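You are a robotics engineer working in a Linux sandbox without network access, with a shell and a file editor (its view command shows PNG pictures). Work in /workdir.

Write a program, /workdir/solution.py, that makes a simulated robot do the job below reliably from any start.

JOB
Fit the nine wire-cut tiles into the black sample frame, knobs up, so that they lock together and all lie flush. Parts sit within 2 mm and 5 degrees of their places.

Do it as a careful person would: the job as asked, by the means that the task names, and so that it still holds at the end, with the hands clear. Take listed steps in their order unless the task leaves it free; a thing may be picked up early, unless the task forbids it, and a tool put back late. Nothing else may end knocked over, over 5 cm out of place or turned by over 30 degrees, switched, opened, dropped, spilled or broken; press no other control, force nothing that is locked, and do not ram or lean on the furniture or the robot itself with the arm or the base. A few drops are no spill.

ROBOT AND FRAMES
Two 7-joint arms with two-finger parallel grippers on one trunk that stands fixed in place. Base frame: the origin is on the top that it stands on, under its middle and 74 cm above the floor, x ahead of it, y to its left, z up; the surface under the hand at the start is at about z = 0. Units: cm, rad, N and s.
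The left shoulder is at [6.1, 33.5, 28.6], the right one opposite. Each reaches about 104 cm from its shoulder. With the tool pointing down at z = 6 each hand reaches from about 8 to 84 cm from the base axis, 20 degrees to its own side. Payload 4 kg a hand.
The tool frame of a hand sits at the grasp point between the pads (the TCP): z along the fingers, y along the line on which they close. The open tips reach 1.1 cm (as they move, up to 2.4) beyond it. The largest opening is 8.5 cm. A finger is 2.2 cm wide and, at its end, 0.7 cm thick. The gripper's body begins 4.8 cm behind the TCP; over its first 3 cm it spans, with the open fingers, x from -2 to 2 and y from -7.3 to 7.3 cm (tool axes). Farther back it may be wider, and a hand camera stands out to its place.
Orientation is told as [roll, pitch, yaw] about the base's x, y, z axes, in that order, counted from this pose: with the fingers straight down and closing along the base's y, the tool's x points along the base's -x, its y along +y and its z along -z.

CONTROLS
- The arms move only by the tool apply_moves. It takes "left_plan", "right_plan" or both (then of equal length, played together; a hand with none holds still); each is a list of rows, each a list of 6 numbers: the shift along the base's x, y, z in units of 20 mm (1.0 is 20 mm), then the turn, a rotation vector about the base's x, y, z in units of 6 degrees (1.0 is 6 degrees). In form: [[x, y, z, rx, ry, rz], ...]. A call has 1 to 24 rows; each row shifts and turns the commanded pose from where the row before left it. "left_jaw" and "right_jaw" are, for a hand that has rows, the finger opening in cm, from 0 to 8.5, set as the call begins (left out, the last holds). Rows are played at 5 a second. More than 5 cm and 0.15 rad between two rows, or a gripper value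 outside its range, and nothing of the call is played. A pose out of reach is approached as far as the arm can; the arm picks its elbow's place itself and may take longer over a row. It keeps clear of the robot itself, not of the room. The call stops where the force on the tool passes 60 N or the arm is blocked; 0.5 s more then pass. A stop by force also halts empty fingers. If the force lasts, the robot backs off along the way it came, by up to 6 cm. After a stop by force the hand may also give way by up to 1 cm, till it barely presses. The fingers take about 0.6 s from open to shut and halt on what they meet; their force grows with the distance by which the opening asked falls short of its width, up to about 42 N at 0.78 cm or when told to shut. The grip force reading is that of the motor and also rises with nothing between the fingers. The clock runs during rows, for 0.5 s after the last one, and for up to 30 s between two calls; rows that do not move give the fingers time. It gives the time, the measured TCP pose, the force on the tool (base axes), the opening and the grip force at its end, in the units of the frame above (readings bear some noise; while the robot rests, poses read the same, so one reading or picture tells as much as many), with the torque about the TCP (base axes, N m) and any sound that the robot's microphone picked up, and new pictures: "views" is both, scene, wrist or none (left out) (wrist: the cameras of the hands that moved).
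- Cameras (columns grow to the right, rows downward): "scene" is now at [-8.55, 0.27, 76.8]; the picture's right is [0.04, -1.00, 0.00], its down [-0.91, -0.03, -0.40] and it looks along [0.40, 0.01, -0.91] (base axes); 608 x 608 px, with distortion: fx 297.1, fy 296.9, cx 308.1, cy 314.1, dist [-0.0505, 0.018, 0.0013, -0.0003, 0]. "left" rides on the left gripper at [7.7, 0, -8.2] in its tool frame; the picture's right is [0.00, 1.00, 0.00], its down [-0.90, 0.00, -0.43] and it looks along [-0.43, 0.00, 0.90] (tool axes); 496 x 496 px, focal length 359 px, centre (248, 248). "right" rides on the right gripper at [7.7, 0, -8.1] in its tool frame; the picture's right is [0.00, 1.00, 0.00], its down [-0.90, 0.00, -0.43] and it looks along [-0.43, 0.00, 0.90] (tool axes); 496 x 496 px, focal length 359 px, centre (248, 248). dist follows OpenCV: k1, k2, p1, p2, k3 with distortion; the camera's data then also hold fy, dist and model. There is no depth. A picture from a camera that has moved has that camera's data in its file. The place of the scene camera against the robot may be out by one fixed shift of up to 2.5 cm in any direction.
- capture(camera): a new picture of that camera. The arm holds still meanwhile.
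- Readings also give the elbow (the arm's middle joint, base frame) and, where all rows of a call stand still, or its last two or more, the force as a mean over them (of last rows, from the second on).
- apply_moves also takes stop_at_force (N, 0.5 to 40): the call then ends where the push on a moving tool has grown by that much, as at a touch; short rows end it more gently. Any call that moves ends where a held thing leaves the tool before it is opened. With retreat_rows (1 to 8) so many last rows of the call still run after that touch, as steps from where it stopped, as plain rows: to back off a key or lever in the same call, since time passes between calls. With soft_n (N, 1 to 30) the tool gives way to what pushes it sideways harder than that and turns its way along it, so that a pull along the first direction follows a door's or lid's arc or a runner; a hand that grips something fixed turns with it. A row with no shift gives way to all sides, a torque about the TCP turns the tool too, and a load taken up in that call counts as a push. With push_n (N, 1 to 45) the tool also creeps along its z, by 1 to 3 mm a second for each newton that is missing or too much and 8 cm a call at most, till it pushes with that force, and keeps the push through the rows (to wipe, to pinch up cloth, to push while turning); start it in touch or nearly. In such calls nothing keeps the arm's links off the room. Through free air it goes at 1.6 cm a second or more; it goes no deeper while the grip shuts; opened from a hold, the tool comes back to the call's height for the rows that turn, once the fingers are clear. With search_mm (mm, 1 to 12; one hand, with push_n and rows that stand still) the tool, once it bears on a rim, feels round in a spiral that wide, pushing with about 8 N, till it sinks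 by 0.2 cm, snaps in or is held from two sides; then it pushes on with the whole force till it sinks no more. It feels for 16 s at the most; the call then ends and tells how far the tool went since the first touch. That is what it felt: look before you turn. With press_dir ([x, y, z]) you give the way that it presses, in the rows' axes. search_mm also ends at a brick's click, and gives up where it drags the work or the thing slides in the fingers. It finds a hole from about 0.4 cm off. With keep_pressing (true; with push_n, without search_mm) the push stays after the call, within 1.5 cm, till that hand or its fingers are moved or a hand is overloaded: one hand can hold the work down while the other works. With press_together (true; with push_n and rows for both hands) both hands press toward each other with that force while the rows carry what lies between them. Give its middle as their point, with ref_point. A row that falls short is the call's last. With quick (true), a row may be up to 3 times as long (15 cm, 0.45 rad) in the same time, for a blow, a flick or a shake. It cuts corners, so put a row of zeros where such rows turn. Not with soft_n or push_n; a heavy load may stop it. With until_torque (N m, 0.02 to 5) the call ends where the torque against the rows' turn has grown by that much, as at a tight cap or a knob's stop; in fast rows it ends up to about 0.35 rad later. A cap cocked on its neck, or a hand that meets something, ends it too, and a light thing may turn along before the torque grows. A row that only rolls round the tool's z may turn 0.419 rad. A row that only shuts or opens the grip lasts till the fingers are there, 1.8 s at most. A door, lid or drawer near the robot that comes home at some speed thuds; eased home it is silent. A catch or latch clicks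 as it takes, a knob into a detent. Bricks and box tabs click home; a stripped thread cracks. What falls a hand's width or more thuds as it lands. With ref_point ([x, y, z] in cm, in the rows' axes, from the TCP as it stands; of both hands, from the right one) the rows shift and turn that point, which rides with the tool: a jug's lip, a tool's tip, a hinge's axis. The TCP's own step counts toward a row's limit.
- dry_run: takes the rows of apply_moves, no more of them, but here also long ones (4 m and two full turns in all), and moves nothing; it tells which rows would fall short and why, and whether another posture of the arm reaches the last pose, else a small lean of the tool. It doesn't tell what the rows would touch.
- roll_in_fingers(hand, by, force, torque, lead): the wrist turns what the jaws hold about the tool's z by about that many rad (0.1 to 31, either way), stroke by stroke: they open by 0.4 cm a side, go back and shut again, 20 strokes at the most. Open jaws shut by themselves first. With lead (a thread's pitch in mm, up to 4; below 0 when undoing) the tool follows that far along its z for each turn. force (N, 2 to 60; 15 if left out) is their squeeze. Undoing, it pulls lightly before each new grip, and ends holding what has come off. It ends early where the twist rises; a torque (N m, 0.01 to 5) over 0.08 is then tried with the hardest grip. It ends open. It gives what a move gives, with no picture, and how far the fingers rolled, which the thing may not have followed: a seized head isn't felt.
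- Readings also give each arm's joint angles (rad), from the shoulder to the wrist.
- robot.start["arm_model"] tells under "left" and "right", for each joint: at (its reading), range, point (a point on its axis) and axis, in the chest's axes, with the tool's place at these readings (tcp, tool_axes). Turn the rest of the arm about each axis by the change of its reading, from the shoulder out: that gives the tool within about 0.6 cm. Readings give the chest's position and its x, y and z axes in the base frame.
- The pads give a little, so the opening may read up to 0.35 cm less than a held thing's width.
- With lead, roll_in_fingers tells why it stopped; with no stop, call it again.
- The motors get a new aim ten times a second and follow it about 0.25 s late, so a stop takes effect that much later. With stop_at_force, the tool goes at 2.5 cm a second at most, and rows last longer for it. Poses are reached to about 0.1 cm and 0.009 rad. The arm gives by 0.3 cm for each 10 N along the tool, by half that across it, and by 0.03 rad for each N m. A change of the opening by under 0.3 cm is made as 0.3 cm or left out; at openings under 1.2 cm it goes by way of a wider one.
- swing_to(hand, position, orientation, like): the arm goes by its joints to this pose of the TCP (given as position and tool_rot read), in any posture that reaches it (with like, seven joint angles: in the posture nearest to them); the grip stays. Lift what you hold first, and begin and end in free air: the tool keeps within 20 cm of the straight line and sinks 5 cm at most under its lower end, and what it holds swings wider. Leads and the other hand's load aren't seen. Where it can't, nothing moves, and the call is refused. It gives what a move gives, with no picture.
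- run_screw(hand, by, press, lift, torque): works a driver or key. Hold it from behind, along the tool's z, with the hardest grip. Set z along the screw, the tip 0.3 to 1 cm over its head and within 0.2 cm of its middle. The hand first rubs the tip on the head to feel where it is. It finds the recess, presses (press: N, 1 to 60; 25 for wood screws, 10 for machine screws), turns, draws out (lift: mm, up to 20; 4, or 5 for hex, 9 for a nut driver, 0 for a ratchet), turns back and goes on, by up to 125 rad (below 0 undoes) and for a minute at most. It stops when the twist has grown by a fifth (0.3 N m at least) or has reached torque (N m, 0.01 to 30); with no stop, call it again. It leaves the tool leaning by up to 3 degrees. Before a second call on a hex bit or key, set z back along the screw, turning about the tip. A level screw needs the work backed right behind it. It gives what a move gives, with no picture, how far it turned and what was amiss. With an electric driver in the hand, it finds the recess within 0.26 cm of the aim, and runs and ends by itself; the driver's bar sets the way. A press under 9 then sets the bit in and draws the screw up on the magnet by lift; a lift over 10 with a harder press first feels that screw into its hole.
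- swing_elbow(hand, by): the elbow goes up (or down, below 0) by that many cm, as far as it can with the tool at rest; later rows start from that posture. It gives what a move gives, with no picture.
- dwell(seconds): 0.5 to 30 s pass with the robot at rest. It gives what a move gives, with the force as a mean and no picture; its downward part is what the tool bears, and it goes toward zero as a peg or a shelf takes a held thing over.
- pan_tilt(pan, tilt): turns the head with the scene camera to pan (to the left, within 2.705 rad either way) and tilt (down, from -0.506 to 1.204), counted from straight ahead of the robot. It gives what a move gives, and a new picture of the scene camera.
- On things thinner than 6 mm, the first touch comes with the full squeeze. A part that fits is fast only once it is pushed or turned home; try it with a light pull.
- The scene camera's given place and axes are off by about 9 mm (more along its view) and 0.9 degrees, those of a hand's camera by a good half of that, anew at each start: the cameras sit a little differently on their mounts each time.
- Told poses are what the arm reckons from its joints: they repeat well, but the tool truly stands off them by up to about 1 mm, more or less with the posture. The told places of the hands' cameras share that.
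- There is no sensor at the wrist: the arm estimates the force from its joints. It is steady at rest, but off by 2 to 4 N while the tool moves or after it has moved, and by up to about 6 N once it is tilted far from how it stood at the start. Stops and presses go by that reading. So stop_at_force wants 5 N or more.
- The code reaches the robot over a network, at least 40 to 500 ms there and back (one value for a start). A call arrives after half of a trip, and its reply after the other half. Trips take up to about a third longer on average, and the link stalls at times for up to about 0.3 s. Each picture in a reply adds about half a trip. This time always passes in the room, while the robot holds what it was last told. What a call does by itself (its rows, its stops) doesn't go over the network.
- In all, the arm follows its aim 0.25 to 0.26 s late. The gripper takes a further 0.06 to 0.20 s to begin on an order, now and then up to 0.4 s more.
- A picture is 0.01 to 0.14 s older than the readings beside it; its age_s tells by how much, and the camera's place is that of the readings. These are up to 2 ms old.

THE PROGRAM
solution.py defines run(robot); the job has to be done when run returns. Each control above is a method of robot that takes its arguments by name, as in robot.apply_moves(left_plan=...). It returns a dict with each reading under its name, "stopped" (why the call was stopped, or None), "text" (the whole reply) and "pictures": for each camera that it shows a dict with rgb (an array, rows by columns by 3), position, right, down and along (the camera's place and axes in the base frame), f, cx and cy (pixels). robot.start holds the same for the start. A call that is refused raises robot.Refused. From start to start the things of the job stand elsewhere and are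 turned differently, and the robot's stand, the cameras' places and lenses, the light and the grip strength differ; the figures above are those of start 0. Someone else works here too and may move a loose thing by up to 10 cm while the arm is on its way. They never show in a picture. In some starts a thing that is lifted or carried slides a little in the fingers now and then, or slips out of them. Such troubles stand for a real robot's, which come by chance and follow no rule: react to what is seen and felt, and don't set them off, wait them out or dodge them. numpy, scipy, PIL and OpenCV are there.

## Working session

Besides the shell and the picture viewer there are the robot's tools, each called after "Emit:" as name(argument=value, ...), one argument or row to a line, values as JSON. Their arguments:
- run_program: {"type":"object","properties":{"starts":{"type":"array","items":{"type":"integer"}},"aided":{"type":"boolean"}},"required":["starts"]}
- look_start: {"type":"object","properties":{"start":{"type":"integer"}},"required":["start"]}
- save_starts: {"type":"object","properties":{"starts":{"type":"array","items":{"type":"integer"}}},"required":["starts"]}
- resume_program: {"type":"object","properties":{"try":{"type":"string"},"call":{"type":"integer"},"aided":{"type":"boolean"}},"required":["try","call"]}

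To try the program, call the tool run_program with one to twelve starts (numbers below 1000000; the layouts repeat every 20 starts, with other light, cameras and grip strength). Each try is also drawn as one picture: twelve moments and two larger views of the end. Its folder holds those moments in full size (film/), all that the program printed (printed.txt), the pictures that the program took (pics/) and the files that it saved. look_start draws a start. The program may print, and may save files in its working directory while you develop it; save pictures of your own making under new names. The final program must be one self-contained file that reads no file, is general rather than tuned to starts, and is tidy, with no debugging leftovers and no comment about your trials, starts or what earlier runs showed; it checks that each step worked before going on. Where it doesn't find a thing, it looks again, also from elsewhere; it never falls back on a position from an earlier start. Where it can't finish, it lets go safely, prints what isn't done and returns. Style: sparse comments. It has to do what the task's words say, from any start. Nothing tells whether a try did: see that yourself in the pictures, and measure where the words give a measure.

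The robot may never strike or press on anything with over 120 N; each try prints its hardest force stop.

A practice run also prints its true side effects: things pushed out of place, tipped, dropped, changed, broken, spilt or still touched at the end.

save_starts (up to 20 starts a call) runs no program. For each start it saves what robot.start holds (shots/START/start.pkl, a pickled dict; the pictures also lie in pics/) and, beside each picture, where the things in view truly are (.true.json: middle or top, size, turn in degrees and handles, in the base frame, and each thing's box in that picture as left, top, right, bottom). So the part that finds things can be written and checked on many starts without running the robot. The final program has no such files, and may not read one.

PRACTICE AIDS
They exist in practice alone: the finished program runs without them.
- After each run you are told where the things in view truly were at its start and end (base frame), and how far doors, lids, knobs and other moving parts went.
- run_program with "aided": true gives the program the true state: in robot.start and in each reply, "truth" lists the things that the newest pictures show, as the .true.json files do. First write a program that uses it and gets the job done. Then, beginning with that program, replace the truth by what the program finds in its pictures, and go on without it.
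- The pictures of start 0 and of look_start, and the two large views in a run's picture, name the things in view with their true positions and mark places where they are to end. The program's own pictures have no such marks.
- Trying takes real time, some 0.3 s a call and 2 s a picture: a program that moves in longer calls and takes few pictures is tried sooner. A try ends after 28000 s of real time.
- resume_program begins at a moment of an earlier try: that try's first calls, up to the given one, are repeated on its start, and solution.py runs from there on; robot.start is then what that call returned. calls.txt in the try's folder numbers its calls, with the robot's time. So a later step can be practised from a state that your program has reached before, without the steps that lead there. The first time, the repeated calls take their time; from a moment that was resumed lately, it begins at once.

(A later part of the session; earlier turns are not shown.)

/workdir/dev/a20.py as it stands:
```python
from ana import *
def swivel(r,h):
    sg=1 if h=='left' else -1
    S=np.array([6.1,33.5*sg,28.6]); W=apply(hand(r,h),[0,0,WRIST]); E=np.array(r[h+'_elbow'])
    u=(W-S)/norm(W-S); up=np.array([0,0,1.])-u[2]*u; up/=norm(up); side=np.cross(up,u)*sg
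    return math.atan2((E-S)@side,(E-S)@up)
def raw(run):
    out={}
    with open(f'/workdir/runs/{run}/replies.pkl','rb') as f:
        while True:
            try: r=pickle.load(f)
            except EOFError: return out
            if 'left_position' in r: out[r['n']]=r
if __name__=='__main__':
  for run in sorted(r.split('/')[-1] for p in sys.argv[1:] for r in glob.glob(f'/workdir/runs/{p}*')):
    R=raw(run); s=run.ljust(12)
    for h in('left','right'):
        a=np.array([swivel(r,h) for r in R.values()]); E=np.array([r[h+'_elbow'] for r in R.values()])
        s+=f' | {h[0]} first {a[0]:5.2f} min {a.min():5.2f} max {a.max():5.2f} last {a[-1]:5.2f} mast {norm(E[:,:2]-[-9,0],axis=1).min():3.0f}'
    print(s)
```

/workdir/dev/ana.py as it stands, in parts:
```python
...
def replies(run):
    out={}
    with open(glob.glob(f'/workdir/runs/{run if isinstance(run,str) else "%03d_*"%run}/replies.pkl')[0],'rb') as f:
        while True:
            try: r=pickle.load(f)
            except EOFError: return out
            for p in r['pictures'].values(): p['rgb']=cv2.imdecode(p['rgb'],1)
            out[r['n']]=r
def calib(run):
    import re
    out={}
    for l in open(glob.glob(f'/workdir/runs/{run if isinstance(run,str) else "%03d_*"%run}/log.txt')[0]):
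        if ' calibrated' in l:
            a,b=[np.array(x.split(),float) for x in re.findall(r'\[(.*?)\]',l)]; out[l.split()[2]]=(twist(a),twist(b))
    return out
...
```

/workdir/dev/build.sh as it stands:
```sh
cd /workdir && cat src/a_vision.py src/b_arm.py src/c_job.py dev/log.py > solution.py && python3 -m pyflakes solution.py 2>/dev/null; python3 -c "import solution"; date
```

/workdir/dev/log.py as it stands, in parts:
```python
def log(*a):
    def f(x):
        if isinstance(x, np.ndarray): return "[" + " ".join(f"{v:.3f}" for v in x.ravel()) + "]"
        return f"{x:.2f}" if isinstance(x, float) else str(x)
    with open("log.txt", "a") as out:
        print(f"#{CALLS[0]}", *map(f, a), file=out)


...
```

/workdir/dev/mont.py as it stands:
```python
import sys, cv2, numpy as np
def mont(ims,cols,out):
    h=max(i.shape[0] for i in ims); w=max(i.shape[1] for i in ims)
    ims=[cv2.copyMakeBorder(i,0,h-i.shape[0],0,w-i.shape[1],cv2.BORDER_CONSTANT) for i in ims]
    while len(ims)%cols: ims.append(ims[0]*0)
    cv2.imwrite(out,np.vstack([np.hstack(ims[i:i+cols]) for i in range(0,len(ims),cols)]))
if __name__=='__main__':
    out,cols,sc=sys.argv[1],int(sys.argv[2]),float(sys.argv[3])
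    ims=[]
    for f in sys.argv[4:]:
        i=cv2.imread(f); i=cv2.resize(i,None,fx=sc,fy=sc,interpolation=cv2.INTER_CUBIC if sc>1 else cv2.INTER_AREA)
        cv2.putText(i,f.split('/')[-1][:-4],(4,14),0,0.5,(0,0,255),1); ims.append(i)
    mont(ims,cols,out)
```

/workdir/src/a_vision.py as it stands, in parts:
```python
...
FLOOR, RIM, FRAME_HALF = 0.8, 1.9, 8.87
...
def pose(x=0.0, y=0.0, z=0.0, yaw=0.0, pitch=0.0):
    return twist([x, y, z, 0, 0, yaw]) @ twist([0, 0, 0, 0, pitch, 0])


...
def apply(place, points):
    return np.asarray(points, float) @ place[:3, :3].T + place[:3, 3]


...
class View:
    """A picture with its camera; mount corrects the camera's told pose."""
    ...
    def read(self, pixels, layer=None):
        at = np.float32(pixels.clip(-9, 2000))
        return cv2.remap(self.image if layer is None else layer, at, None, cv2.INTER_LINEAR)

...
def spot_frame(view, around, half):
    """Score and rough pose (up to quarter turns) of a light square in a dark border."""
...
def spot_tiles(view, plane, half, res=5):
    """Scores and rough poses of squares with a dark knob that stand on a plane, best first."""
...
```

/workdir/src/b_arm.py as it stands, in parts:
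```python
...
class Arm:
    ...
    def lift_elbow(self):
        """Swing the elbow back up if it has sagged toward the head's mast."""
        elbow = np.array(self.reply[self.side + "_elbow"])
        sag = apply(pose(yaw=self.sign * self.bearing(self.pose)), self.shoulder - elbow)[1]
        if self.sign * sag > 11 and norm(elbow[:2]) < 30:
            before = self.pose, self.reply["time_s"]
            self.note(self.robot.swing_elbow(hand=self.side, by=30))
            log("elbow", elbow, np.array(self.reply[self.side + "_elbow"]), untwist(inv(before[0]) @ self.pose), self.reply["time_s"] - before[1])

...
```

```bash
cd /workdir/dev; cat > a21.py <<'EOF'
from a20 import *
for run in sorted(r.split('/')[-1] for p in sys.argv[1:] for r in glob.glob(f'/workdir/runs/{p}*')):
    R=raw(run); ks=list(R)
    for i,(k,r) in enumerate(R.items()):
        for h in('left','right'):
            E=np.array(r[h+'_elbow'])
            if norm(E[:2]-[-9,0])<15 and (h+'_plan' in r['kw'] and len(r['kw'][h+'_plan'])>3 or 'by' in r['kw']):
                for q in (ks[i-1],k):
                    r=R[q]; print(run,q,h[0],'swing' if 'by' in r['kw'] else len(r['kw'].get(h+'_plan',[])),np.round(r[h+'_position']),np.round(r[h+'_tool_rot'],1),'E',np.round(r[h+'_elbow']),'%.2f'%swivel(r,h),np.round(r[h+'_joint angles'],1))
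EOF
python3 a21.py 017; grep -E "^#(15[2-9]|21[6-9]|220) " ../runs/017_start46/log.txt | cut -c1-200
```

```text
017_start28 71 l 6 [12. 18. 20.] [-0.  -0.   0.5] E [-12.  31.  66.] -0.61 [-0.2 -0.4 -0.9  2.4 -0.4  1.1  2.2]
017_start28 73 l 7 [23. -3. 20.] [ 0.  -0.   1.2] E [-5.  8. 61.] -0.81 [-1.2 -0.7 -1.8  1.8 -0.7  1.3  1.5]
017_start28 271 l 3 [ 8. 13.  9.] [-0.  -0.4  2. ] E [ 2. 14. 66.] -0.25 [-1.5 -0.5 -2.6  2.3 -0.3  0.8  0.2]
017_start28 272 l 6 [ 7. 15.  4.] [-0.  -0.4  2. ] E [ 2.  9. 63.] -0.26 [-1.5 -0.6 -2.7  2.4 -0.5  0.6  0.4]
017_start46 76 l 7 [ 8. -7. 20.] [-0.   0.   1.1] E [-2. 18. 67.] -0.34 [-1.2 -0.4 -2.4  1.8 -0.3  1.   0.9]
017_start46 77 l 7 [ 12. -10.  20.] [ 0.  -0.   1.8] E [-3. 13. 65.] -0.47 [-1.2 -0.5 -2.3  1.7 -0.4  1.1  0.4]
017_start46 118 l 7 [24. -2. 11.] [-0.  -0.  -2.8] E [ 8. 12. 65.] -0.29 [-1.7 -0.5 -2.6  2.  -0.4  0.8 -1. ]
017_start46 119 l 7 [ 18. -14.  11.] [-0.   0.  -2.4] E [ 2.  6. 60.] -0.42 [-1.5 -0.7 -2.5  1.6 -0.5  1.  -1.6]
017_start46 119 l 7 [ 18. -14.  11.] [-0.   0.  -2.4] E [ 2.  6. 60.] -0.42 [-1.5 -0.7 -2.5  1.6 -0.5  1.  -1.6]
017_start46 120 l 4 [ 18. -16.   9.] [ 0.  -0.  -2.3] E [ 2.  4. 59.] -0.44 [-1.5 -0.8 -2.5  1.6 -0.5  0.9 -1.7]
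017_start46 120 l 4 [ 18. -16.   9.] [ 0.  -0.  -2.3] E [ 2.  4. 59.] -0.44 [-1.5 -0.8 -2.5  1.6 -0.5  0.9 -1.7]
017_start46 121 l 7 [ 17. -16.   4.] [ 0.  -0.  -2.3] E [ 2.  1. 56.] -0.43 [-1.5 -0.8 -2.6  1.6 -0.6  0.8 -1.7]
017_start46 123 l 2 [ 17. -16.   4.] [ 0.  -0.  -2.3] E [ 2.  1. 56.] -0.42 [-1.5 -0.8 -2.6  1.6 -0.6  0.8 -1.7]
017_start46 124 l 7 [ 18. -14.   8.] [ 0.  -0.  -2.6] E [ 3.  5. 60.] -0.38 [-1.5 -0.7 -2.6  1.7 -0.5  0.9 -1.4]
017_start46 181 l 5 [11. -5.  9.] [-0.  -0.   2.6] E [ 0. 12. 65.] -0.28 [-1.4 -0.5 -2.6  2.  -0.4  0.7 -0.5]
017_start46 182 l 7 [11. -5.  4.] [0.  0.  2.6] E [ 1.  8. 62.] -0.26 [-1.5 -0.6 -2.7  2.1 -0.5  0.5 -0.4]
017_start46 184 l 2 [11. -5.  4.] [0.  0.  2.6] E [ 1.  8. 62.] -0.26 [-1.5 -0.6 -2.7  2.1 -0.5  0.5 -0.4]
017_start46 185 l 7 [15. -8.  8.] [ 0.  -0.   2.5] E [ 3.  9. 63.] -0.30 [-1.5 -0.6 -2.6  1.9 -0.4  0.7 -0.2]
017_start46 258 l 7 [31. -1.  9.] [ 0.  -0.4  1.7] E [13.  3. 57.] -0.39 [-1.9 -0.8 -2.6  1.5 -0.2  1.2  0.7]
017_start46 259 l 7 [18. -1.  9.] [ 0.  -0.4  1.6] E [ 3.  5. 60.] -0.37 [-1.5 -0.7 -2.6  1.8 -0.2  1.1  0.6]
#152 settled [-0.031 0.015 1.452 -0.001 0.002 0.004]
#153 down [0.016 0.018 -0.049 -0.001 0.000 0.004] [-0.2, 0.7, -0.8]
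#154 pressed [-0.014 0.008 -0.098 -0.001 0.002 0.004] [-1.0, 1.3, 10.4]
#156 frame [0.007 -0.007 -0.006 0.002 -0.003 -0.002] 0.68
#156 check (-1, 1) [0.091 0.013 0.001 0.000 0.001 0.004] 0.99 1.00
#157 plan (-1, 0) left 0 0 True -1.72 2.29 gate [-4.410 -0.000] 1.23 NOGATE
#158 peek (-1, 0) (-1, 0) [0.047 -0.036 -0.056 -0.000 0.001 -0.001] 0.99 0.13
#216 pressed [0.065 -0.009 -0.031 0.003 -0.001 -0.001] [-2.4, 4.1, 12.5]
#218 miss [-0.016 -0.034 0.173 0.000 -0.000 -0.000]
#218 frame [-0.045 -0.056 -0.036 0.002 -0.003 -0.003] 0.85
#218 check (1, 0) [0.121 0.017 -0.000 0.001 0.001 0.005] 0.97 0.87
#219    ! dry_run left hand would fall short: row 10, 11, 12 (row 10: joint 4 at its end (1 is at the shoulder); short by 2.3 cm and 0.349 rad; another posture of the arm reaches the last pose)
#219 ruled out (-1, -1) left 0 0.17 True
#220 plan (-1, -1) left 1 0.17 True -0.62 -2.46 gate [-4.410 -4.410] 2.00 NOGATE
```

```bash
cd /workdir; sed -i 's/if self.sign \* sag > 11 and norm(elbow\[:2\]) < 30:/if self.sign * sag > 11:/' src/b_arm.py; sh dev/build.sh; cd dev; cat > a22.py <<'EOF'
from ana import *
import re
for run in sorted(r.split('/')[-1] for p in sys.argv[1:] for r in glob.glob(f'/workdir/runs/{p}*')):
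    with open(f'/workdir/runs/{run}/replies.pkl','rb') as f:
        while True:
            r=pickle.load(f)
            if 'scene' in r['pictures']: break
    p=r['pictures']['scene']; p['rgb']=cv2.imdecode(p['rgb'],1); v=View(p)
    F=list(calib(run).values())[-1][1]; fs,rough=spot_frame(v,(33,0),30); shift=(F-rough)[:2,3]
    homes={}
    for l in open(f'/workdir/runs/{run}/log.txt'):
        m=re.search(r'spot (\(.*?\)) \[(\S+) (\S+)\] (\S+) (\S+) (\S+)',l)
        if m and float(m[5])>0.9: homes.setdefault(m[1],np.array([float(m[2]),float(m[3])]))
    sp=[(s,q[:2,3]+shift) for s,q in spot_tiles(v,pose(*F[:2,3]),52,4)]
    sp=[(s,a) for s,a in sp if abs(apply(inv(F),[*a,0])).max()>FRAME_HALF+1.8 and norm(a-F[:2,3])<50][:12]
    print(run.ljust(12),'%.2f |'%fs,' '.join(('%.2f'%s) if min(norm(a-h) for h in homes.values())<3.5 else '<%.2f %d,%d>'%(s,*a) for s,a in sp))
EOF
python3 a22.py 013 014 015 016 017
```

```text
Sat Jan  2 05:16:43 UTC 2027
013_start11  0.52 | 0.72 0.71 0.70 0.69 0.67 0.65 0.62 0.60 0.59
013_start12  0.53 | 0.79 0.71 0.69 0.69 0.62 0.61 0.60 0.58 0.55 0.27
013_start13  0.54 | 0.76 0.72 0.67 0.67 0.67 0.61 0.61 0.60 0.60
013_start15  0.51 | 0.78 0.73 0.71 0.66 0.64 0.62 0.61 0.57 0.56
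014_start0   0.58 | 0.68 0.68 0.68 0.66 0.65 0.64 0.63 0.62 0.57 <0.31 18,-42>
014_start10  0.58 | 0.78 0.72 0.67 0.65 0.64 0.59 0.55 0.52 0.45
014_start16  0.55 | 0.78 0.71 0.69 0.69 0.66 0.56 0.53 0.53 0.47
014_start18  0.52 | 0.72 0.72 0.70 0.69 0.68 0.64 0.63 0.62 0.58
014_start4   0.51 | 0.80 0.74 0.67 0.66 0.64 0.60 0.58 0.56 0.55
014_start5   0.47 | 0.81 0.70 0.68 0.64 0.60 0.57 0.51 0.51 0.51 <0.26 -9,-2>
015_start21  0.55 | 0.79 0.74 0.71 0.67 0.64 0.63 0.60 0.57 0.55
015_start22  0.46 | 0.85 0.73 0.69 0.68 0.65 0.61 0.60 0.59 0.51
015_start23  0.50 | 0.80 0.69 0.69 0.67 0.65 0.64 0.59 0.56 0.54
015_start26  0.53 | 0.79 0.78 0.66 0.66 0.65 0.65 0.64 0.62 0.59
015_start27  0.49 | 0.78 0.70 0.68 0.68 0.67 0.67 0.64 0.64 0.55
015_start29  0.61 | 0.71 0.66 0.65 0.61 0.60 0.58 0.57 0.57 0.50
016_start22  0.46 | 0.85 0.74 0.70 0.68 0.65 0.61 0.61 0.59 0.51 0.25
016_start27  0.49 | 0.78 0.70 0.68 0.68 0.67 0.66 0.63 0.63 0.56
016_start28  0.68 | 0.73 0.68 0.67 0.65 0.64 0.62 0.58 0.56 0.54
016_start31  0.50 | 0.73 0.68 0.67 0.67 0.66 0.61 0.60 0.58 0.58
017_start28  0.68 | 0.72 0.68 0.67 0.65 0.62 0.62 0.58 0.56 0.55
017_start31  0.50 | 0.73 0.68 0.68 0.67 0.65 0.61 0.60 0.58 0.58
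017_start32  0.55 | 0.80 0.71 0.69 0.67 0.65 0.62 0.60 0.58 0.54 <0.26 13,40>
017_start35  0.54 | 0.76 0.73 0.69 0.65 0.65 0.64 0.60 0.59 0.58
017_start37  0.49 | 0.73 0.70 0.70 0.69 0.66 0.58 0.58 0.56 0.56 <0.25 17,-4>
017_start39  0.52 | 0.75 0.73 0.67 0.65 0.64 0.63 0.62 0.58 0.54
017_start46  0.48 | 0.82 0.77 0.66 0.63 0.61 0.60 0.58 0.41 <0.29 -6,0>
017_start47  0.54 | 0.77 0.72 0.69 0.68 0.67 0.66 0.66 0.64 0.51
```

```bash
cd /workdir; cat > dev/final.py <<'EOF'
"""Builds the clean solution: src/*.py without log calls."""
import ast
s = "".join(open(f"/workdir/src/{n}.py").read() for n in ("a_vision", "b_arm", "c_job"))
drop = set()
for node in ast.walk(ast.parse(s)):
    if isinstance(node, ast.Expr) and isinstance(node.value, ast.Call) and getattr(node.value.func, "id", "") == "log":
        drop |= set(range(node.lineno, node.end_lineno + 1))
out = "".join(l for i, l in enumerate(s.splitlines(True), 1) if i not in drop and "# dev" not in l)
ast.parse(out)
open("/workdir/dev/clean.py", "w").write(out)
print(len(out.splitlines()), "lines; longest", max(map(len, out.splitlines())))
EOF
sed -i 's/            before = self.pose, self.reply\["time_s"\]$/&  # dev/' src/b_arm.py; python3 dev/final.py; sed -n '/^# The robot/,$p' dev/clean.py
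```

```text
1089 lines; longest 112
# The robot, in cm and rad.
TIP, WRIST, CAMERA_REACH = 2.36, 31.0, 9.5
NEAREST, FARTHEST, ACROSS = 24.6, 72.5, 1.2
OPEN, GIVE = 2.8, 0.035
STILL = [0.0] * 6


class Trouble(Exception):
    """The job can't go on."""


class Arm:
    def __init__(self, robot, side):
        self.robot, self.side = robot, side
        self.sign = 1 if side == "left" else -1
        self.shoulder = np.array([6.1, 33.5 * self.sign, 28.6])
        self.mount = None
        self.note(robot.start)
        self.aim = self.pose

    def note(self, reply):
        self.reply = reply
        turn = Rotation.from_euler("xyz", reply[self.side + "_tool_rot"]).as_rotvec()
        self.pose = twist([*reply[self.side + "_position"], *turn])
        self.opening = reply[self.side + "_grip_width"]
        self.last_joint = reply[self.side + "_joint angles"][6]

    def holds(self):
        return abs(self.opening - KNOB_WIDTH) < 0.3

    def stretch(self, place):
        return norm(apply(place, [0, 0, WRIST]) - self.shoulder)

    def bearing(self, place):
        """How far the arm is swung across the body."""
        x, y, _ = apply(place, [0, 0, WRIST]) - self.shoulder
        return -self.sign * math.atan2(y, x)

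    def neutral(self, place):
        """The heading that leaves the last joint in the middle of its range."""
        return self.sign * (math.pi - self.bearing(place))

    def wound(self, place):
        return wrap(heading(place) - self.neutral(place))

    def strain(self, place):
        """How awkward a pose is for this arm; infinite where it is out of reach."""
        stretch = self.stretch(place)
        if not NEAREST < stretch < FARTHEST:
            return math.inf
        camera = apply(place, [-CAMERA_REACH, 0, 0])
        return (max(0, 27 - stretch) * 0.3 + max(0, stretch - 60) * 0.1
                + max(0, abs(self.wound(place)) - 1.9) * 2 + max(0, self.bearing(place) - ACROSS) * 15
                + max(0, 14 - norm(camera[:2])) * 0.2)

    def rows(self, goals, step, turn):
        """Rows through the goals; turns go the way round that the last joint allows."""
        here, rows = self.aim, []
        yaw = self.neutral(here) - self.sign * self.last_joint
        yaw += wrap(heading(here) - yaw)
        for goal in goals:
            by = wrap(heading(goal) - yaw)
            if abs(by) > 0.4 or abs(yaw + by - self.neutral(goal)) > 3.5:
                by = self.neutral(goal) + self.wound(goal) - yaw
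            shift = goal[:3, 3] - here[:3, 3]
            lean, new_lean = [untwist(pose(yaw=-heading(p)) @ p)[3:] for p in (here, goal)]
            count = math.ceil(max(norm(shift) / step, (abs(by) + norm(new_lean - lean)) / turn, 1))
            part = np.linspace(0, 1, count + 1)[:, None]
            turns = (Rotation.from_rotvec((yaw + part * by) * [0, 0, 1])
                     * Rotation.from_rotvec(lean + part * (new_lean - lean)))
            rows += [[*(shift / count / 2), *(change / math.radians(6))]
                     for change in (turns[1:] * turns[:-1].inv()).as_rotvec()]
            here, yaw = goal, yaw + by
        return [[float(v) for v in row] for row in rows]

    def can(self, *goals):
        try:
            reply = self.robot.dry_run(**{self.side + "_plan": self.rows(goals, 40, 1.2)})
        except self.robot.Refused:
            return False
        return "every row is in reach" in reply["text"]

    def lift_elbow(self):
        """Swing the elbow back up if it has sagged toward the head's mast."""
        elbow = np.array(self.reply[self.side + "_elbow"])
        sag = apply(pose(yaw=self.sign * self.bearing(self.pose)), self.shoulder - elbow)[1]
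        if self.sign * sag > 11:
            self.note(self.robot.swing_elbow(hand=self.side, by=30))

    def move(self, *goals, step=4.0, jaw=None, touch=None, rest=0, look=False):
        """Go through the goals; False if the arm was stopped, fell short or lost what it held."""
        across = any(self.bearing(place) > ACROSS for place in (self.aim, *goals))
        rows = self.rows(goals, min(step, 2), 0.1) if across else self.rows(goals, step, 0.14)
        rows += [STILL] * (2 if look else rest)
        holding = jaw is None and self.holds()
        while rows:
            count = 24 if touch or len(rows) < 10 else 7
            if not touch and len(rows) > 4 and self.pose[2, 3] > 7.5:
                self.lift_elbow()
            call = {self.side + "_plan": rows[:count], self.side + "_jaw": jaw, "stop_at_force": touch,
                    "views": "wrist" if look and len(rows) <= count else None}
            rows = rows[count:]
            self.note(self.robot.apply_moves(**{k: v for k, v in call.items() if v is not None}))
            if self.reply["stopped"] or "out of reach" in self.reply["text"] or holding > self.holds():
                self.aim = self.pose
                return False
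        self.aim = goals[-1] if goals else self.aim
        if look and norm((self.aim - self.pose)[:3, 3]) > 0.15:
            self.aim = self.pose
        return True

    def press(self, force):
        """Push straight down with a force."""
        self.note(self.robot.apply_moves(**{self.side + "_plan": [STILL] * 5},
                                         push_n=force, press_dir=[0, 0, -1]))
        self.aim = raised(self.pose, -GIVE * force)

    def settle(self, goal):
        """Bring the measured pose onto the goal; returns the command's lead over it."""
        self.move(self.aim @ inv(self.pose) @ goal, step=0.5, touch=10, rest=1)
        for _ in range(4):
            miss = untwist(inv(self.pose) @ goal)
            if norm(miss[:2]) < 0.04 and abs(miss[5]) < 0.006:
                break
            self.move(self.aim @ twist(miss * [0.7, 0.7, 0, 0, 0, 0.7]), rest=1)
        return self.aim @ inv(goal)

    def view(self):
        """The hand camera's picture from where the arm stands."""
        pictures = self.reply["pictures"]
        if self.side not in pictures:
            pictures = self.robot.capture(camera=self.side)["pictures"]
        view = View(pictures[self.side], np.eye(4) if self.mount is None else self.mount)
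        view.hide_fingers(self.pose, self.opening)
        return view

    def rise(self, height):
        self.move(raised(self.aim, max(0.0, height - self.aim[2, 3])))


# Heights of the hand over the bench, of the hand over its grip, and of a carried tile.
TRAVEL, CLOSE, SURVEY, PARK = 11.0, 13.0, 20.0, 38.0
PEEK, CARRY = 5.5, 4.4
# How far from the frame's middle a tile comes down to cross the rim.
GATE = 13.0
LEANS = (0, 0.17, -0.17, 0.35, -0.35, 0.55, -0.55)
NUDGES = ((0, 0), (0, 0), (0, 0), (0.12, 0), (-0.12, 0), (0, 0.12), (0, -0.12))
COMPASS = np.array([[math.cos(a), math.sin(a)] for a in np.arange(16) * math.tau / 16])


def grip(quarter, lean):
    """The hand's pose on a tile's knob, in the tile's axes."""
    tips = THICK + 0.28 + 1.1 * abs(math.sin(lean))
    return pose(0, 0, tips, quarter * math.pi / 2, lean) @ pose(z=TIP)


def on_bench(place):
    return abs(place[2, 3]) < 0.3 and tilt(place) < 0.04


class Job:
    def __init__(self, robot):
        self.robot = robot
        self.arms = [Arm(robot, "left"), Arm(robot, "right")]
        self.arm = self.held = self.frame = None
        self.scene_shift = np.zeros(2)
        self.ground = [np.zeros(2)]
        self.loose, self.placed, self.homes = {}, {}, {}
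        self.ruled_out, self.setbacks = set(), Counter()

    def missing(self):
        return [cell for cell in CELLS if cell not in self.placed]

    def unseen(self):
        return [cell for cell in self.missing() if cell not in self.loose]

    def others(self, cell):
        """Poses of the known tiles but one."""
        known = {**self.loose, **{c: self.frame @ p for c, p in self.placed.items()}}
        return [place for c, place in known.items() if c != cell]

    def outside(self, points):
        """How far points lie beyond the patch of bench on which the frame and tiles were found."""
        corners = apply(self.frame, box((-9, 9), (-9, 9), (0,)))[:, :2]
        known = np.vstack([corners, *self.ground, *self.homes.values()])
        return (points @ COMPASS.T - (known @ COMPASS.T).max(0)).max(-1)

    def on_frame(self, point, margin=1.8):
        return abs(apply(inv(self.frame), [*point, 0])).max() < FRAME_HALF + margin

    # Getting about

    def detour(self, start, goal, avoid=()):
        """Poses from start to goal round the robot's own parts and, if it pays, other things."""
        arm = self.arm
        inner = math.sqrt(max(1, (NEAREST + 1) ** 2 - (start[2, 3] + WRIST - arm.shoulder[2]) ** 2))
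        discs = [((0, 0), 17, 30), (arm.shoulder[:2], inner, 60),
                 (arm.shoulder[:2] * [1, -1], 18, 30), *avoid]
        a, b = start[:2, 3], goal[:2, 3]
        points = np.vstack([a, b, grid((a + b) / 2, norm(b - a) / 2 + 15, 1.5)])
        toll = (1 + np.maximum(0, self.outside(points) - 4)
                + np.maximum(0, norm(points - arm.shoulder[:2], axis=1) - 68)
                + sum(weight * np.maximum(0, 1 - norm(points - at, axis=1) / radius)
                      for at, radius, weight in discs))
        i, j = cKDTree(points).query_pairs(3.5, output_type="ndarray").T
        costs = (norm(points[i] - points[j], axis=1) + 0.01) * (toll[i] + toll[j])
        onward = dijkstra(coo_matrix((costs, (i, j)), shape=(len(points),) * 2).tocsr(),
                          directed=False, indices=1, return_predecessors=True)[1]
        path = [0]
        while path[-1] != 1:
            path.append(onward[path[-1]])
        corners = cv2.approxPolyDP(np.float32(points[path]), 1.2, False)[:, 0]
        lengths = np.cumsum(norm(np.diff(corners, axis=0), axis=1))
        way = []
        for corner, length in zip(corners[1:-1], lengths):
            part = length / lengths[-1]
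            place = pose(*(corner - b), max(0, start[2, 3] - goal[2, 3])) @ goal
            wound = (1 - part) * arm.wound(start) + part * arm.wound(goal)
            way.append(turned(place, arm.neutral(place) + wound))
        return [*way, goal]

    def way_to(self, goal):
        """Poses that take the empty hand to a goal, clear of the things on the bench."""
        start = self.arm.aim
        if norm((goal - start)[:2, 3]) < 3 and abs(wrap(heading(goal) - heading(start))) < 0.4:
            return [goal]
        height = max(TRAVEL, min(SURVEY, max(start[2, 3], goal[2, 3])))
        up, over = [raised(place, max(0, height - place[2, 3])) for place in (start, goal)]
        return [up, *self.detour(up, over), goal]

    def hub(self, arm, wound):
        place = pose(*self.frame[:2, 3], PARK - 8)
        return turned(place, arm.neutral(place) + np.clip(wound, -2, 2))

    def park(self, arm):
        spot = pose(*(arm.shoulder[:2] + [24, 16 * arm.sign]), PARK)
        spot = turned(spot, arm.neutral(spot) + np.clip(arm.wound(arm.aim), -2, 2))
        if arm is self.arm:
            arm.move(*self.way_to(self.hub(arm, arm.wound(spot))), jaw=OPEN)
            self.arm = None
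        else:
            arm.rise(PARK - 4)
        arm.move(spot, jaw=OPEN)

    def use(self, arm):
        """Make this the working arm, with the other one parked."""
        if arm is not self.arm:
            if self.arm is not None:
                self.park(self.arm)
            self.arm = arm
            arm.move(self.hub(arm, arm.wound(arm.aim)))

    def look_at(self, point, height, anew=False):
        """A hand's view of a point on the bench, or None; anew asks for another side."""
        def unease(arm):
            return abs(norm(point - arm.shoulder[:2]) - 38) - 14 * (arm is self.arm)

        for arm in sorted(self.arms, key=unease):
            stations = []
            for ahead, aside, k in itertools.product((-6, -3, 0), np.arange(-3, 4) * height / 6, range(12)):
                place = pose(*point, height, k * math.tau / 12) @ pose(-ahead, -aside)
                at, turn = place[:2, 3], abs(arm.wound(place) - arm.wound(arm.aim))
                crowd = min(norm(at), norm(at - arm.shoulder[:2] * [1, -1]))
                cost = (arm.strain(place) + 0.1 * abs(aside) + 0.1 * abs(ahead + 3)
                        + 0.3 * max(0, self.outside(at) - 2) + 0.3 * max(0, 22 - crowd)
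                        + (2 * abs(turn - 2.5) if anew else 0.3 * turn))
                if cost < math.inf and self.outside(at) < (7 if height > CLOSE else 5):
                    stations.append((cost, place))
            for _, place in sorted(stations, key=lambda station: station[0])[:24:4]:
                self.use(arm)
                way = self.way_to(place)
                if arm.can(*way) and arm.move(*way, jaw=OPEN, look=True):
                    return arm.view()
        return None

    # Finding things

    def scene(self):
        if self.arm is not None:
            self.park(self.arm)
        return View(self.robot.capture(camera="scene")["pictures"]["scene"])

    def find_frame(self):
        """Find the frame with the head, then measure it with the hands; returns the head's view."""
        for pan in (None, 0, 0.5, -0.5):
            if pan is not None:
                self.robot.pan_tilt(pan=pan, tilt=1.1)
            view = self.scene()
            score, self.frame = spot_frame(view, (33, 0), 30)
            rough = self.frame[:2, 3]
            if score > 0.25:
                arms = sorted(self.arms, key=lambda arm: -norm(rough - arm.shoulder[:2]))
                arms = [arm for arm in arms if self.calibrate(arm)]
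                if arms:
                    self.arms, self.scene_shift = arms, self.frame[:2, 3] - rough
                    self.use(arms[-1])
                    return view
        raise Trouble("the frame was not found")

    def calibrate(self, arm):
        """Look at the frame from several sides, for its pose and the camera's true mounting."""
        known = self.frame if any(other.mount is not None for other in self.arms) else None
        side = 1 if arm.wound(arm.aim) > 0 else -1
        frame, sightings = self.frame, []

        def views(stations, ahead):
            for wound, height in stations:
                place = pose(*frame[:2, 3], height)
                place = turned(place, arm.neutral(place) + side * wound) @ pose(x=ahead)
                if arm.strain(place) < math.inf:
                    self.use(arm)
                    if arm.can(place) and arm.move(place, look=True):
                        yield arm.view()

        for view in views(((1.7, 25), (0, 18), (-1.7, 21), (-0.9, 27), (0.9, 22), (2.2, 19)), 2):
            seen = see_frame(view, frame[:2, 3], 8, known)
            if seen is not None:
                sightings.append((view, seen))
                frame = known = seen
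            if len(sightings) == 3:
                break
        else:
            return False
        arm.mount, frame, _ = calibrate(sightings)
        spread = np.array([0.3, 0.3, 0.2, 0.006, 0.006, 0.015])
        for view in views(((-1.7, 9), (0, 9), (1.7, 9)), 3):
< truncated lines 328-338 >
...ion in self.ruled_out if option[0] != cell}
        if on_bench(place):
            self.homes.setdefault(cell, place[:2, 3])
        self.placed.pop(cell, None)
        self.loose[cell] = place

    def scan(self, view):
        """Note every tile that stands on the bench in a hand's view; returns the doubtful spots."""
        below, doubtful = pose(*self.arm.pose[:2, 3]), []
        spots = [rough for _, rough in spot_tiles(view, below, self.arm.pose[2, 3] + 6)
                 if not self.on_frame(rough[:2, 3]) and self.outside(rough[:2, 3]) < 18]
        for rough in spots[:8]:
            cell, place, score, lead = identify([view], rough, LEVEL)
            if score > 0.9 and lead > 0.03 and support([view], KNOB, place) > 0.5:
                self.record(cell, place)
            elif score > 0.55:
                doubtful.append(place[:2, 3])
        return doubtful

    def is_new(self, point):
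        return all(norm(point - place[:2, 3]) > 4.2 for place in self.loose.values())

    def inspect(self, point, height=SURVEY):
        """Look for tiles round a point, and from closer by at what is in doubt there."""
        view = self.look_at(point, height)
        for spot in [] if view is None else self.scan(view):
            if self.unseen() and self.is_new(spot) and norm(spot - point) < 12:
                closer = self.look_at(spot, CLOSE, anew=True)
                if closer is not None:
                    self.scan(closer)

    def tour(self, points, height, skip_known):
        """Inspect points, the working arm's side first, until every tile is accounted for."""
        while points and self.unseen():
            arm = self.arm or self.arms[0]
            points.sort(key=lambda at: norm(at - arm.aim[:2, 3])
                        + 100 * (abs(norm(at - arm.shoulder[:2]) - 42) > 22))
            point = points.pop(0)
            if self.is_new(point) or not skip_known:
                self.inspect(point, height)

    def survey(self, scene):
        """Take a closer look at whatever seems to be a tile to the head camera."""
        spots = [(score, place[:2, 3] + self.scene_shift)
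                 for score, place in spot_tiles(scene, pose(*self.frame[:2, 3]), 52, 4)]
        spots = [(score, at) for score, at in spots
                 if not self.on_frame(at) and norm(at - self.frame[:2, 3]) < 50]
        count = len(self.missing())
        if not self.homes:
            self.ground += [at for score, at in spots[:count] if score > 0.5]
        for batch in (spots[:count], spots[count:count + 4]):
            self.tour([at for _, at in batch], SURVEY, True)

    def sweep(self):
        """Go over the frame and the bench with the hand cameras."""
        points = grid(self.frame[:2, 3], 42, 14)
        self.tour(list(points[(self.outside(points) < 12) & (norm(points, axis=1) > 7)]), SURVEY + 4, False)

    def find_again(self, cell, near):
        """Look for a tile that is not where it was thought to be: on the bench, then at any slant."""
        self.loose.pop(cell, None)
        self.placed.pop(cell, None)
        self.inspect(near)
        for point in (near, *(near + 8 * SIDES)):
            if cell not in self.unseen():
                return
            views = [self.look_at(point, CLOSE, anew=True) for _ in range(2)]
            if None not in views and not (self.on_frame(point) and self.check(cell, views)):
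                place = locate(views, cell, point, self.others(cell))
                if place is not None:
                    self.record(cell, place)

    # Choosing what to do

    def awkward(self, arm, hand):
        body = apply(hand, [[-CAMERA_REACH, 0, 7], [0, -7.3, 5], [0, 7.3, 5]])
        if body[:, 2].min() < CARRY:
            return math.inf
        return arm.strain(hand) + 0.5 * max(0, self.outside(body[:, :2]).max() - 4) + 4 * tilt(hand)

    def options(self):
        """Ways to bring a loose tile on, best first: into its cell, or else to a handier place."""
        found = []
        for (cell, place), arm, quarter, lean in itertools.product(
                self.loose.items(), self.arms, range(4), LEANS):
            hold = grip(quarter, lean)
            cost = (self.awkward(arm, place @ hold) + (2 + 4 * abs(lean) if lean else 0)
                    + 3 * (arm is not self.arm) - 2 * (cell == (0, 0)) * (1 + len(self.placed))
                    - 30 * self.on_frame(place[:2, 3]) + self.setbacks[cell] + 2 * self.setbacks[cell, quarter])
            for direct in (True, False):
                option = cell, arm, quarter, lean, direct
                total = cost + (arm.strain(self.frame @ cell_pose(cell) @ hold) if direct else 14)
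                if total < math.inf and option not in self.ruled_out:
                    found.append((total, option))
        return [option for _, option in sorted(found, key=lambda entry: entry[0])]

    def spare_place(self, cell, hold):
        """A handy pose for a tile on the bench, where one has stood before and none stands now."""
        def cost(place):
            at = place[:2, 3]
            crowd = sum(max(0, 9 - norm(at - other[:2, 3])) for other in self.others(cell))
            onward = min(self.awkward(arm, place @ grip(quarter, 0))
                         + arm.strain(self.frame @ cell_pose(cell) @ grip(quarter, 0))
                         for arm in self.arms for quarter in range(4))
            return (10 * crowd + self.awkward(self.arm, place @ hold) + min(onward, 10)
                    + 0.05 * norm(at - self.frame[:2, 3]) + 20 * self.on_frame(at, 4))

        return min((pose(*at, 0, k * math.tau / 6) for at in self.homes.values() for k in range(6)),
                   key=cost)

    def gates(self, cell, hold):
        """Poses outside the rim from which a tile can go low to its cell, past no other's knob."""
        seat, found = self.frame @ cell_pose(cell), []
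        for way in SIDES:
            gate = seat @ pose(*way * (GATE - PITCH * way @ cell))
            lane = np.linspace(gate[:2, 3], seat[:2, 3], 12)
            cost = (self.awkward(self.arm, gate @ hold) + 0.3 * norm(lane[0] - lane[-1])
                    + 0.1 * norm(lane[0] - self.loose[cell][:2, 3]))
            if cost < 14 and all(norm(lane - p[:2, 3], axis=1).min() > 4.2 for p in self.others(cell)):
                found.append((cost, gate))
        return [gate for _, gate in sorted(found, key=lambda entry: entry[0])]

    def carry_way(self, cell, hand, hold, target):
        """Poses that lift a tile from a hand's pose and bring it, low and level, over a target."""
        tile = hand @ inv(hold)
        height = CARRY + 3 * math.sin(tilt(tile))
        lifted = pose(*tile[:2, 3], CARRY, heading(tile)) @ hold
        over = raised(target, CARRY - target[2, 3]) @ hold
        avoid = [(p[:2, 3], 6, 12) for p in self.others(cell)]
        avoid += [(apply(self.frame, [6 * x, 6 * y, 0])[:2], 7.5, 12) for x, y in CELLS]
        return [raised(hand, height - tile[2, 3]), lifted, *self.detour(lifted, over, avoid)]

    def step(self):
        """Carry out the best way there is to bring one tile on; False if there is none."""
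        for option in self.options():
            cell, arm, quarter, lean, direct = option
            self.use(arm)
            hold = grip(quarter, lean)
            hand = self.loose[cell] @ hold
            approach = self.way_to(hand @ pose(z=PEEK))
            target = self.frame @ cell_pose(cell) if direct else self.spare_place(cell, hold)
            gates = self.gates(cell, hold) if direct and not self.on_frame(hand[:2, 3], 0) else []
            for via in (*gates, target):
                carry = self.carry_way(cell, hand, hold, via)
                if arm.can(*approach, hand, *carry, via @ hold, target @ hold):
                    break
            else:
                self.ruled_out.add(option)
                continue
            if self.pick(cell, hold, approach):
                if direct:
                    self.deliver(cell, via)
                else:
                    self.set_aside(cell)
            if cell not in self.placed:
                self.setbacks.update([cell, (cell, quarter)])
            return True
        return False

    # Handling a tile

    def pick(self, cell, hold, approach):
        """Grip a tile by its knob and note its pose in the hand; False if that fails."""
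        arm, place = self.arm, self.loose[cell]
        spread = LEVEL if on_bench(place) else PERCHED
        for _ in range(3):
            arm.move(*approach, jaw=OPEN, look=True)
            seen, there, score, lead = identify([arm.view()], place, spread)
            if (seen != cell or score < (0.85 if on_bench(place) else 0.65)
                    or abs(wrap(heading(there) - heading(place))) > 0.3):
                self.find_again(cell, place[:2, 3])
                return False
            shift, place = norm((there - place)[:3, 3]), there
            approach = [place @ hold @ pose(z=PEEK)]
            if shift < 0.4:
                break
        hand = place @ hold
        if arm.move(hand @ pose(z=2.5), hand, step=1.0, touch=10):
            arm.move(jaw=0, rest=3)
            arm.move(look=True)
            if arm.holds():
                view, centred = arm.view(), inv(arm.pose) @ place
                centred[1, 3] = 0
                place = fit([view], HELD[cell], arm.pose @ centred,
                            spread * [0.2, 0.2, 0.2, 1, 1, 0.1], (7, 5, 3, 2, 2))
                score = support([view], HELD[cell], place)
                if score > 0.6:
                    self.held = inv(arm.pose) @ place
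                    del self.loose[cell]
                    return True
        self.let_go()
        self.find_again(cell, place[:2, 3])
        return False

    def let_go(self):
        arm, self.held = self.arm, None
        arm.move(jaw=OPEN, rest=4)
        arm.move(arm.aim @ pose(z=PEEK + 1), step=2, look=True)

    def frame_in(self, view):
        """The frame's pose as this view shows it."""
        model = frame_model(self.placed)
        frame = fit([view], model, self.frame, KNOWN, (4, 3, 2, 2))
        return frame

    def carry(self, cell, target):
        """Bring the held tile over a target; False if it didn't get there."""
        arm = self.arm
        return arm.move(*self.carry_way(cell, arm.aim, inv(self.held), target), step=2.5)

    def deliver(self, cell, via):
        """Take the held tile to its cell, low from via on, and put it in, or else set it aside."""
        arm, target = self.arm, self.frame @ cell_pose(cell)
        low = [raised(place, THICK + 1) @ inv(self.held) for place in (via, target)]
        if (self.carry(cell, via) and arm.move(*low, step=1.0, touch=10, look=True)
                and self.insert(cell)):
            self.let_go()
            if not self.check(cell, [arm.view()]):
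                self.find_again(cell, target[:2, 3])
        else:
            self.set_aside(cell)

    def insert(self, cell):
        """Line the held tile up with its cell and press it home; False if it won't go."""
        arm = self.arm
        for attempt, nudge in enumerate(NUDGES):
            if not arm.holds():
                return False
            view = arm.view()
            held, score = see_held(view, cell, arm.pose, self.held)
            if score < 0.6:
                return False
            self.held = held
            view.hide(apply(arm.pose @ held, box((-3, 3), (-3, 3), (0, THICK))))
            seat = self.frame_in(view) @ cell_pose(cell) @ pose(*nudge) @ inv(held)
            lead = arm.settle(raised(seat, THICK + 0.35))
            if arm.holds():
                arm.move(lead @ raised(seat, -0.08), step=0.2, touch=6)
            if arm.holds() and (attempt or arm.pose[2, 3] < seat[2, 3] + 0.7):
                arm.press(14)
                if arm.pose[2, 3] < seat[2, 3] + 0.2:
                    return True
            arm.move(raised(arm.aim, seat[2, 3] + THICK + 0.8 - arm.aim[2, 3]), step=0.5, look=True)
        return False

    def put_down(self):
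        """Lower the held tile until it bears on something, and let go."""
        arm = self.arm
        if arm.holds():
            arm.move(raised(arm.aim, -(arm.aim @ self.held)[2, 3] - 0.5), step=0.5, touch=7)
        else:
            arm.move(raised(arm.aim, 2))
        self.let_go()

    def set_aside(self, cell):
        """Stand the held tile on the bench; look where it is, also if it has slipped out."""
        arm = self.arm
        if arm.holds():
            self.carry(cell, self.spare_place(cell, inv(self.held)))
        near = (arm.pose @ self.held)[:2, 3]
        self.put_down()
        self.find_again(cell, near)

    def check(self, cell, views):
        """See whether a tile lies flush in its cell, and note where."""
        self.placed.pop(cell, None)
        places = []
        for view in views:
            frame = self.frame_in(view)
            place = fit([view], SEATED[cell], frame @ cell_pose(cell), FLUSH, (3, 2, 2))
            if support([view], SEATED[cell], place) < 0.65 or support([view], KNOB, place) < 0.3:
                return False
            places.append(inv(frame) @ place)
        # A tile that stands proud seems to shift from one view to the next.
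        shifts = np.array([(place - cell_pose(cell))[:2, 3] for place in places])
        if norm(shifts.mean(0)) < 0.2 and norm(shifts[0] - shifts[-1]) < 0.15:
            self.placed[cell] = places[0]
        return cell in self.placed

    def review(self):
        """Check all tiles from two sides, and look more closely at any that seem out of place."""
        views = [self.look_at(self.frame[:2, 3], CLOSE, anew) for anew in (False, True)]
        views = [view for view in views if view is not None]
        for cell in [cell for cell in CELLS if views and not self.check(cell, views)]:
            self.find_again(cell, (self.frame @ cell_pose(cell))[:2, 3])

    def work(self):
        for arm in self.arms:
            self.park(arm)
        self.survey(self.find_frame())
        for _ in range(45):
            if not self.missing():
                self.review()
            if not self.missing():
                return
            if not self.step():
                self.survey(self.scene())
                self.sweep()
                self.ruled_out.clear()
                if not self.step():
                    raise Trouble("the tiles that are left were not found knob up and within reach")
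        raise Trouble("too many attempts failed")

    def withdraw(self):
        if self.held is not None:
            self.put_down()
        if self.arm is not None:
            self.arm.rise(SURVEY)


def run(robot):
    job = Job(robot)
    try:
        job.work()
        print("All nine tiles lie flush in the frame.")
    except (Trouble, robot.Refused) as trouble:
        print(f"Not done ({trouble}); cells without their tile: {job.missing()}")
    finally:
        job.withdraw()
```

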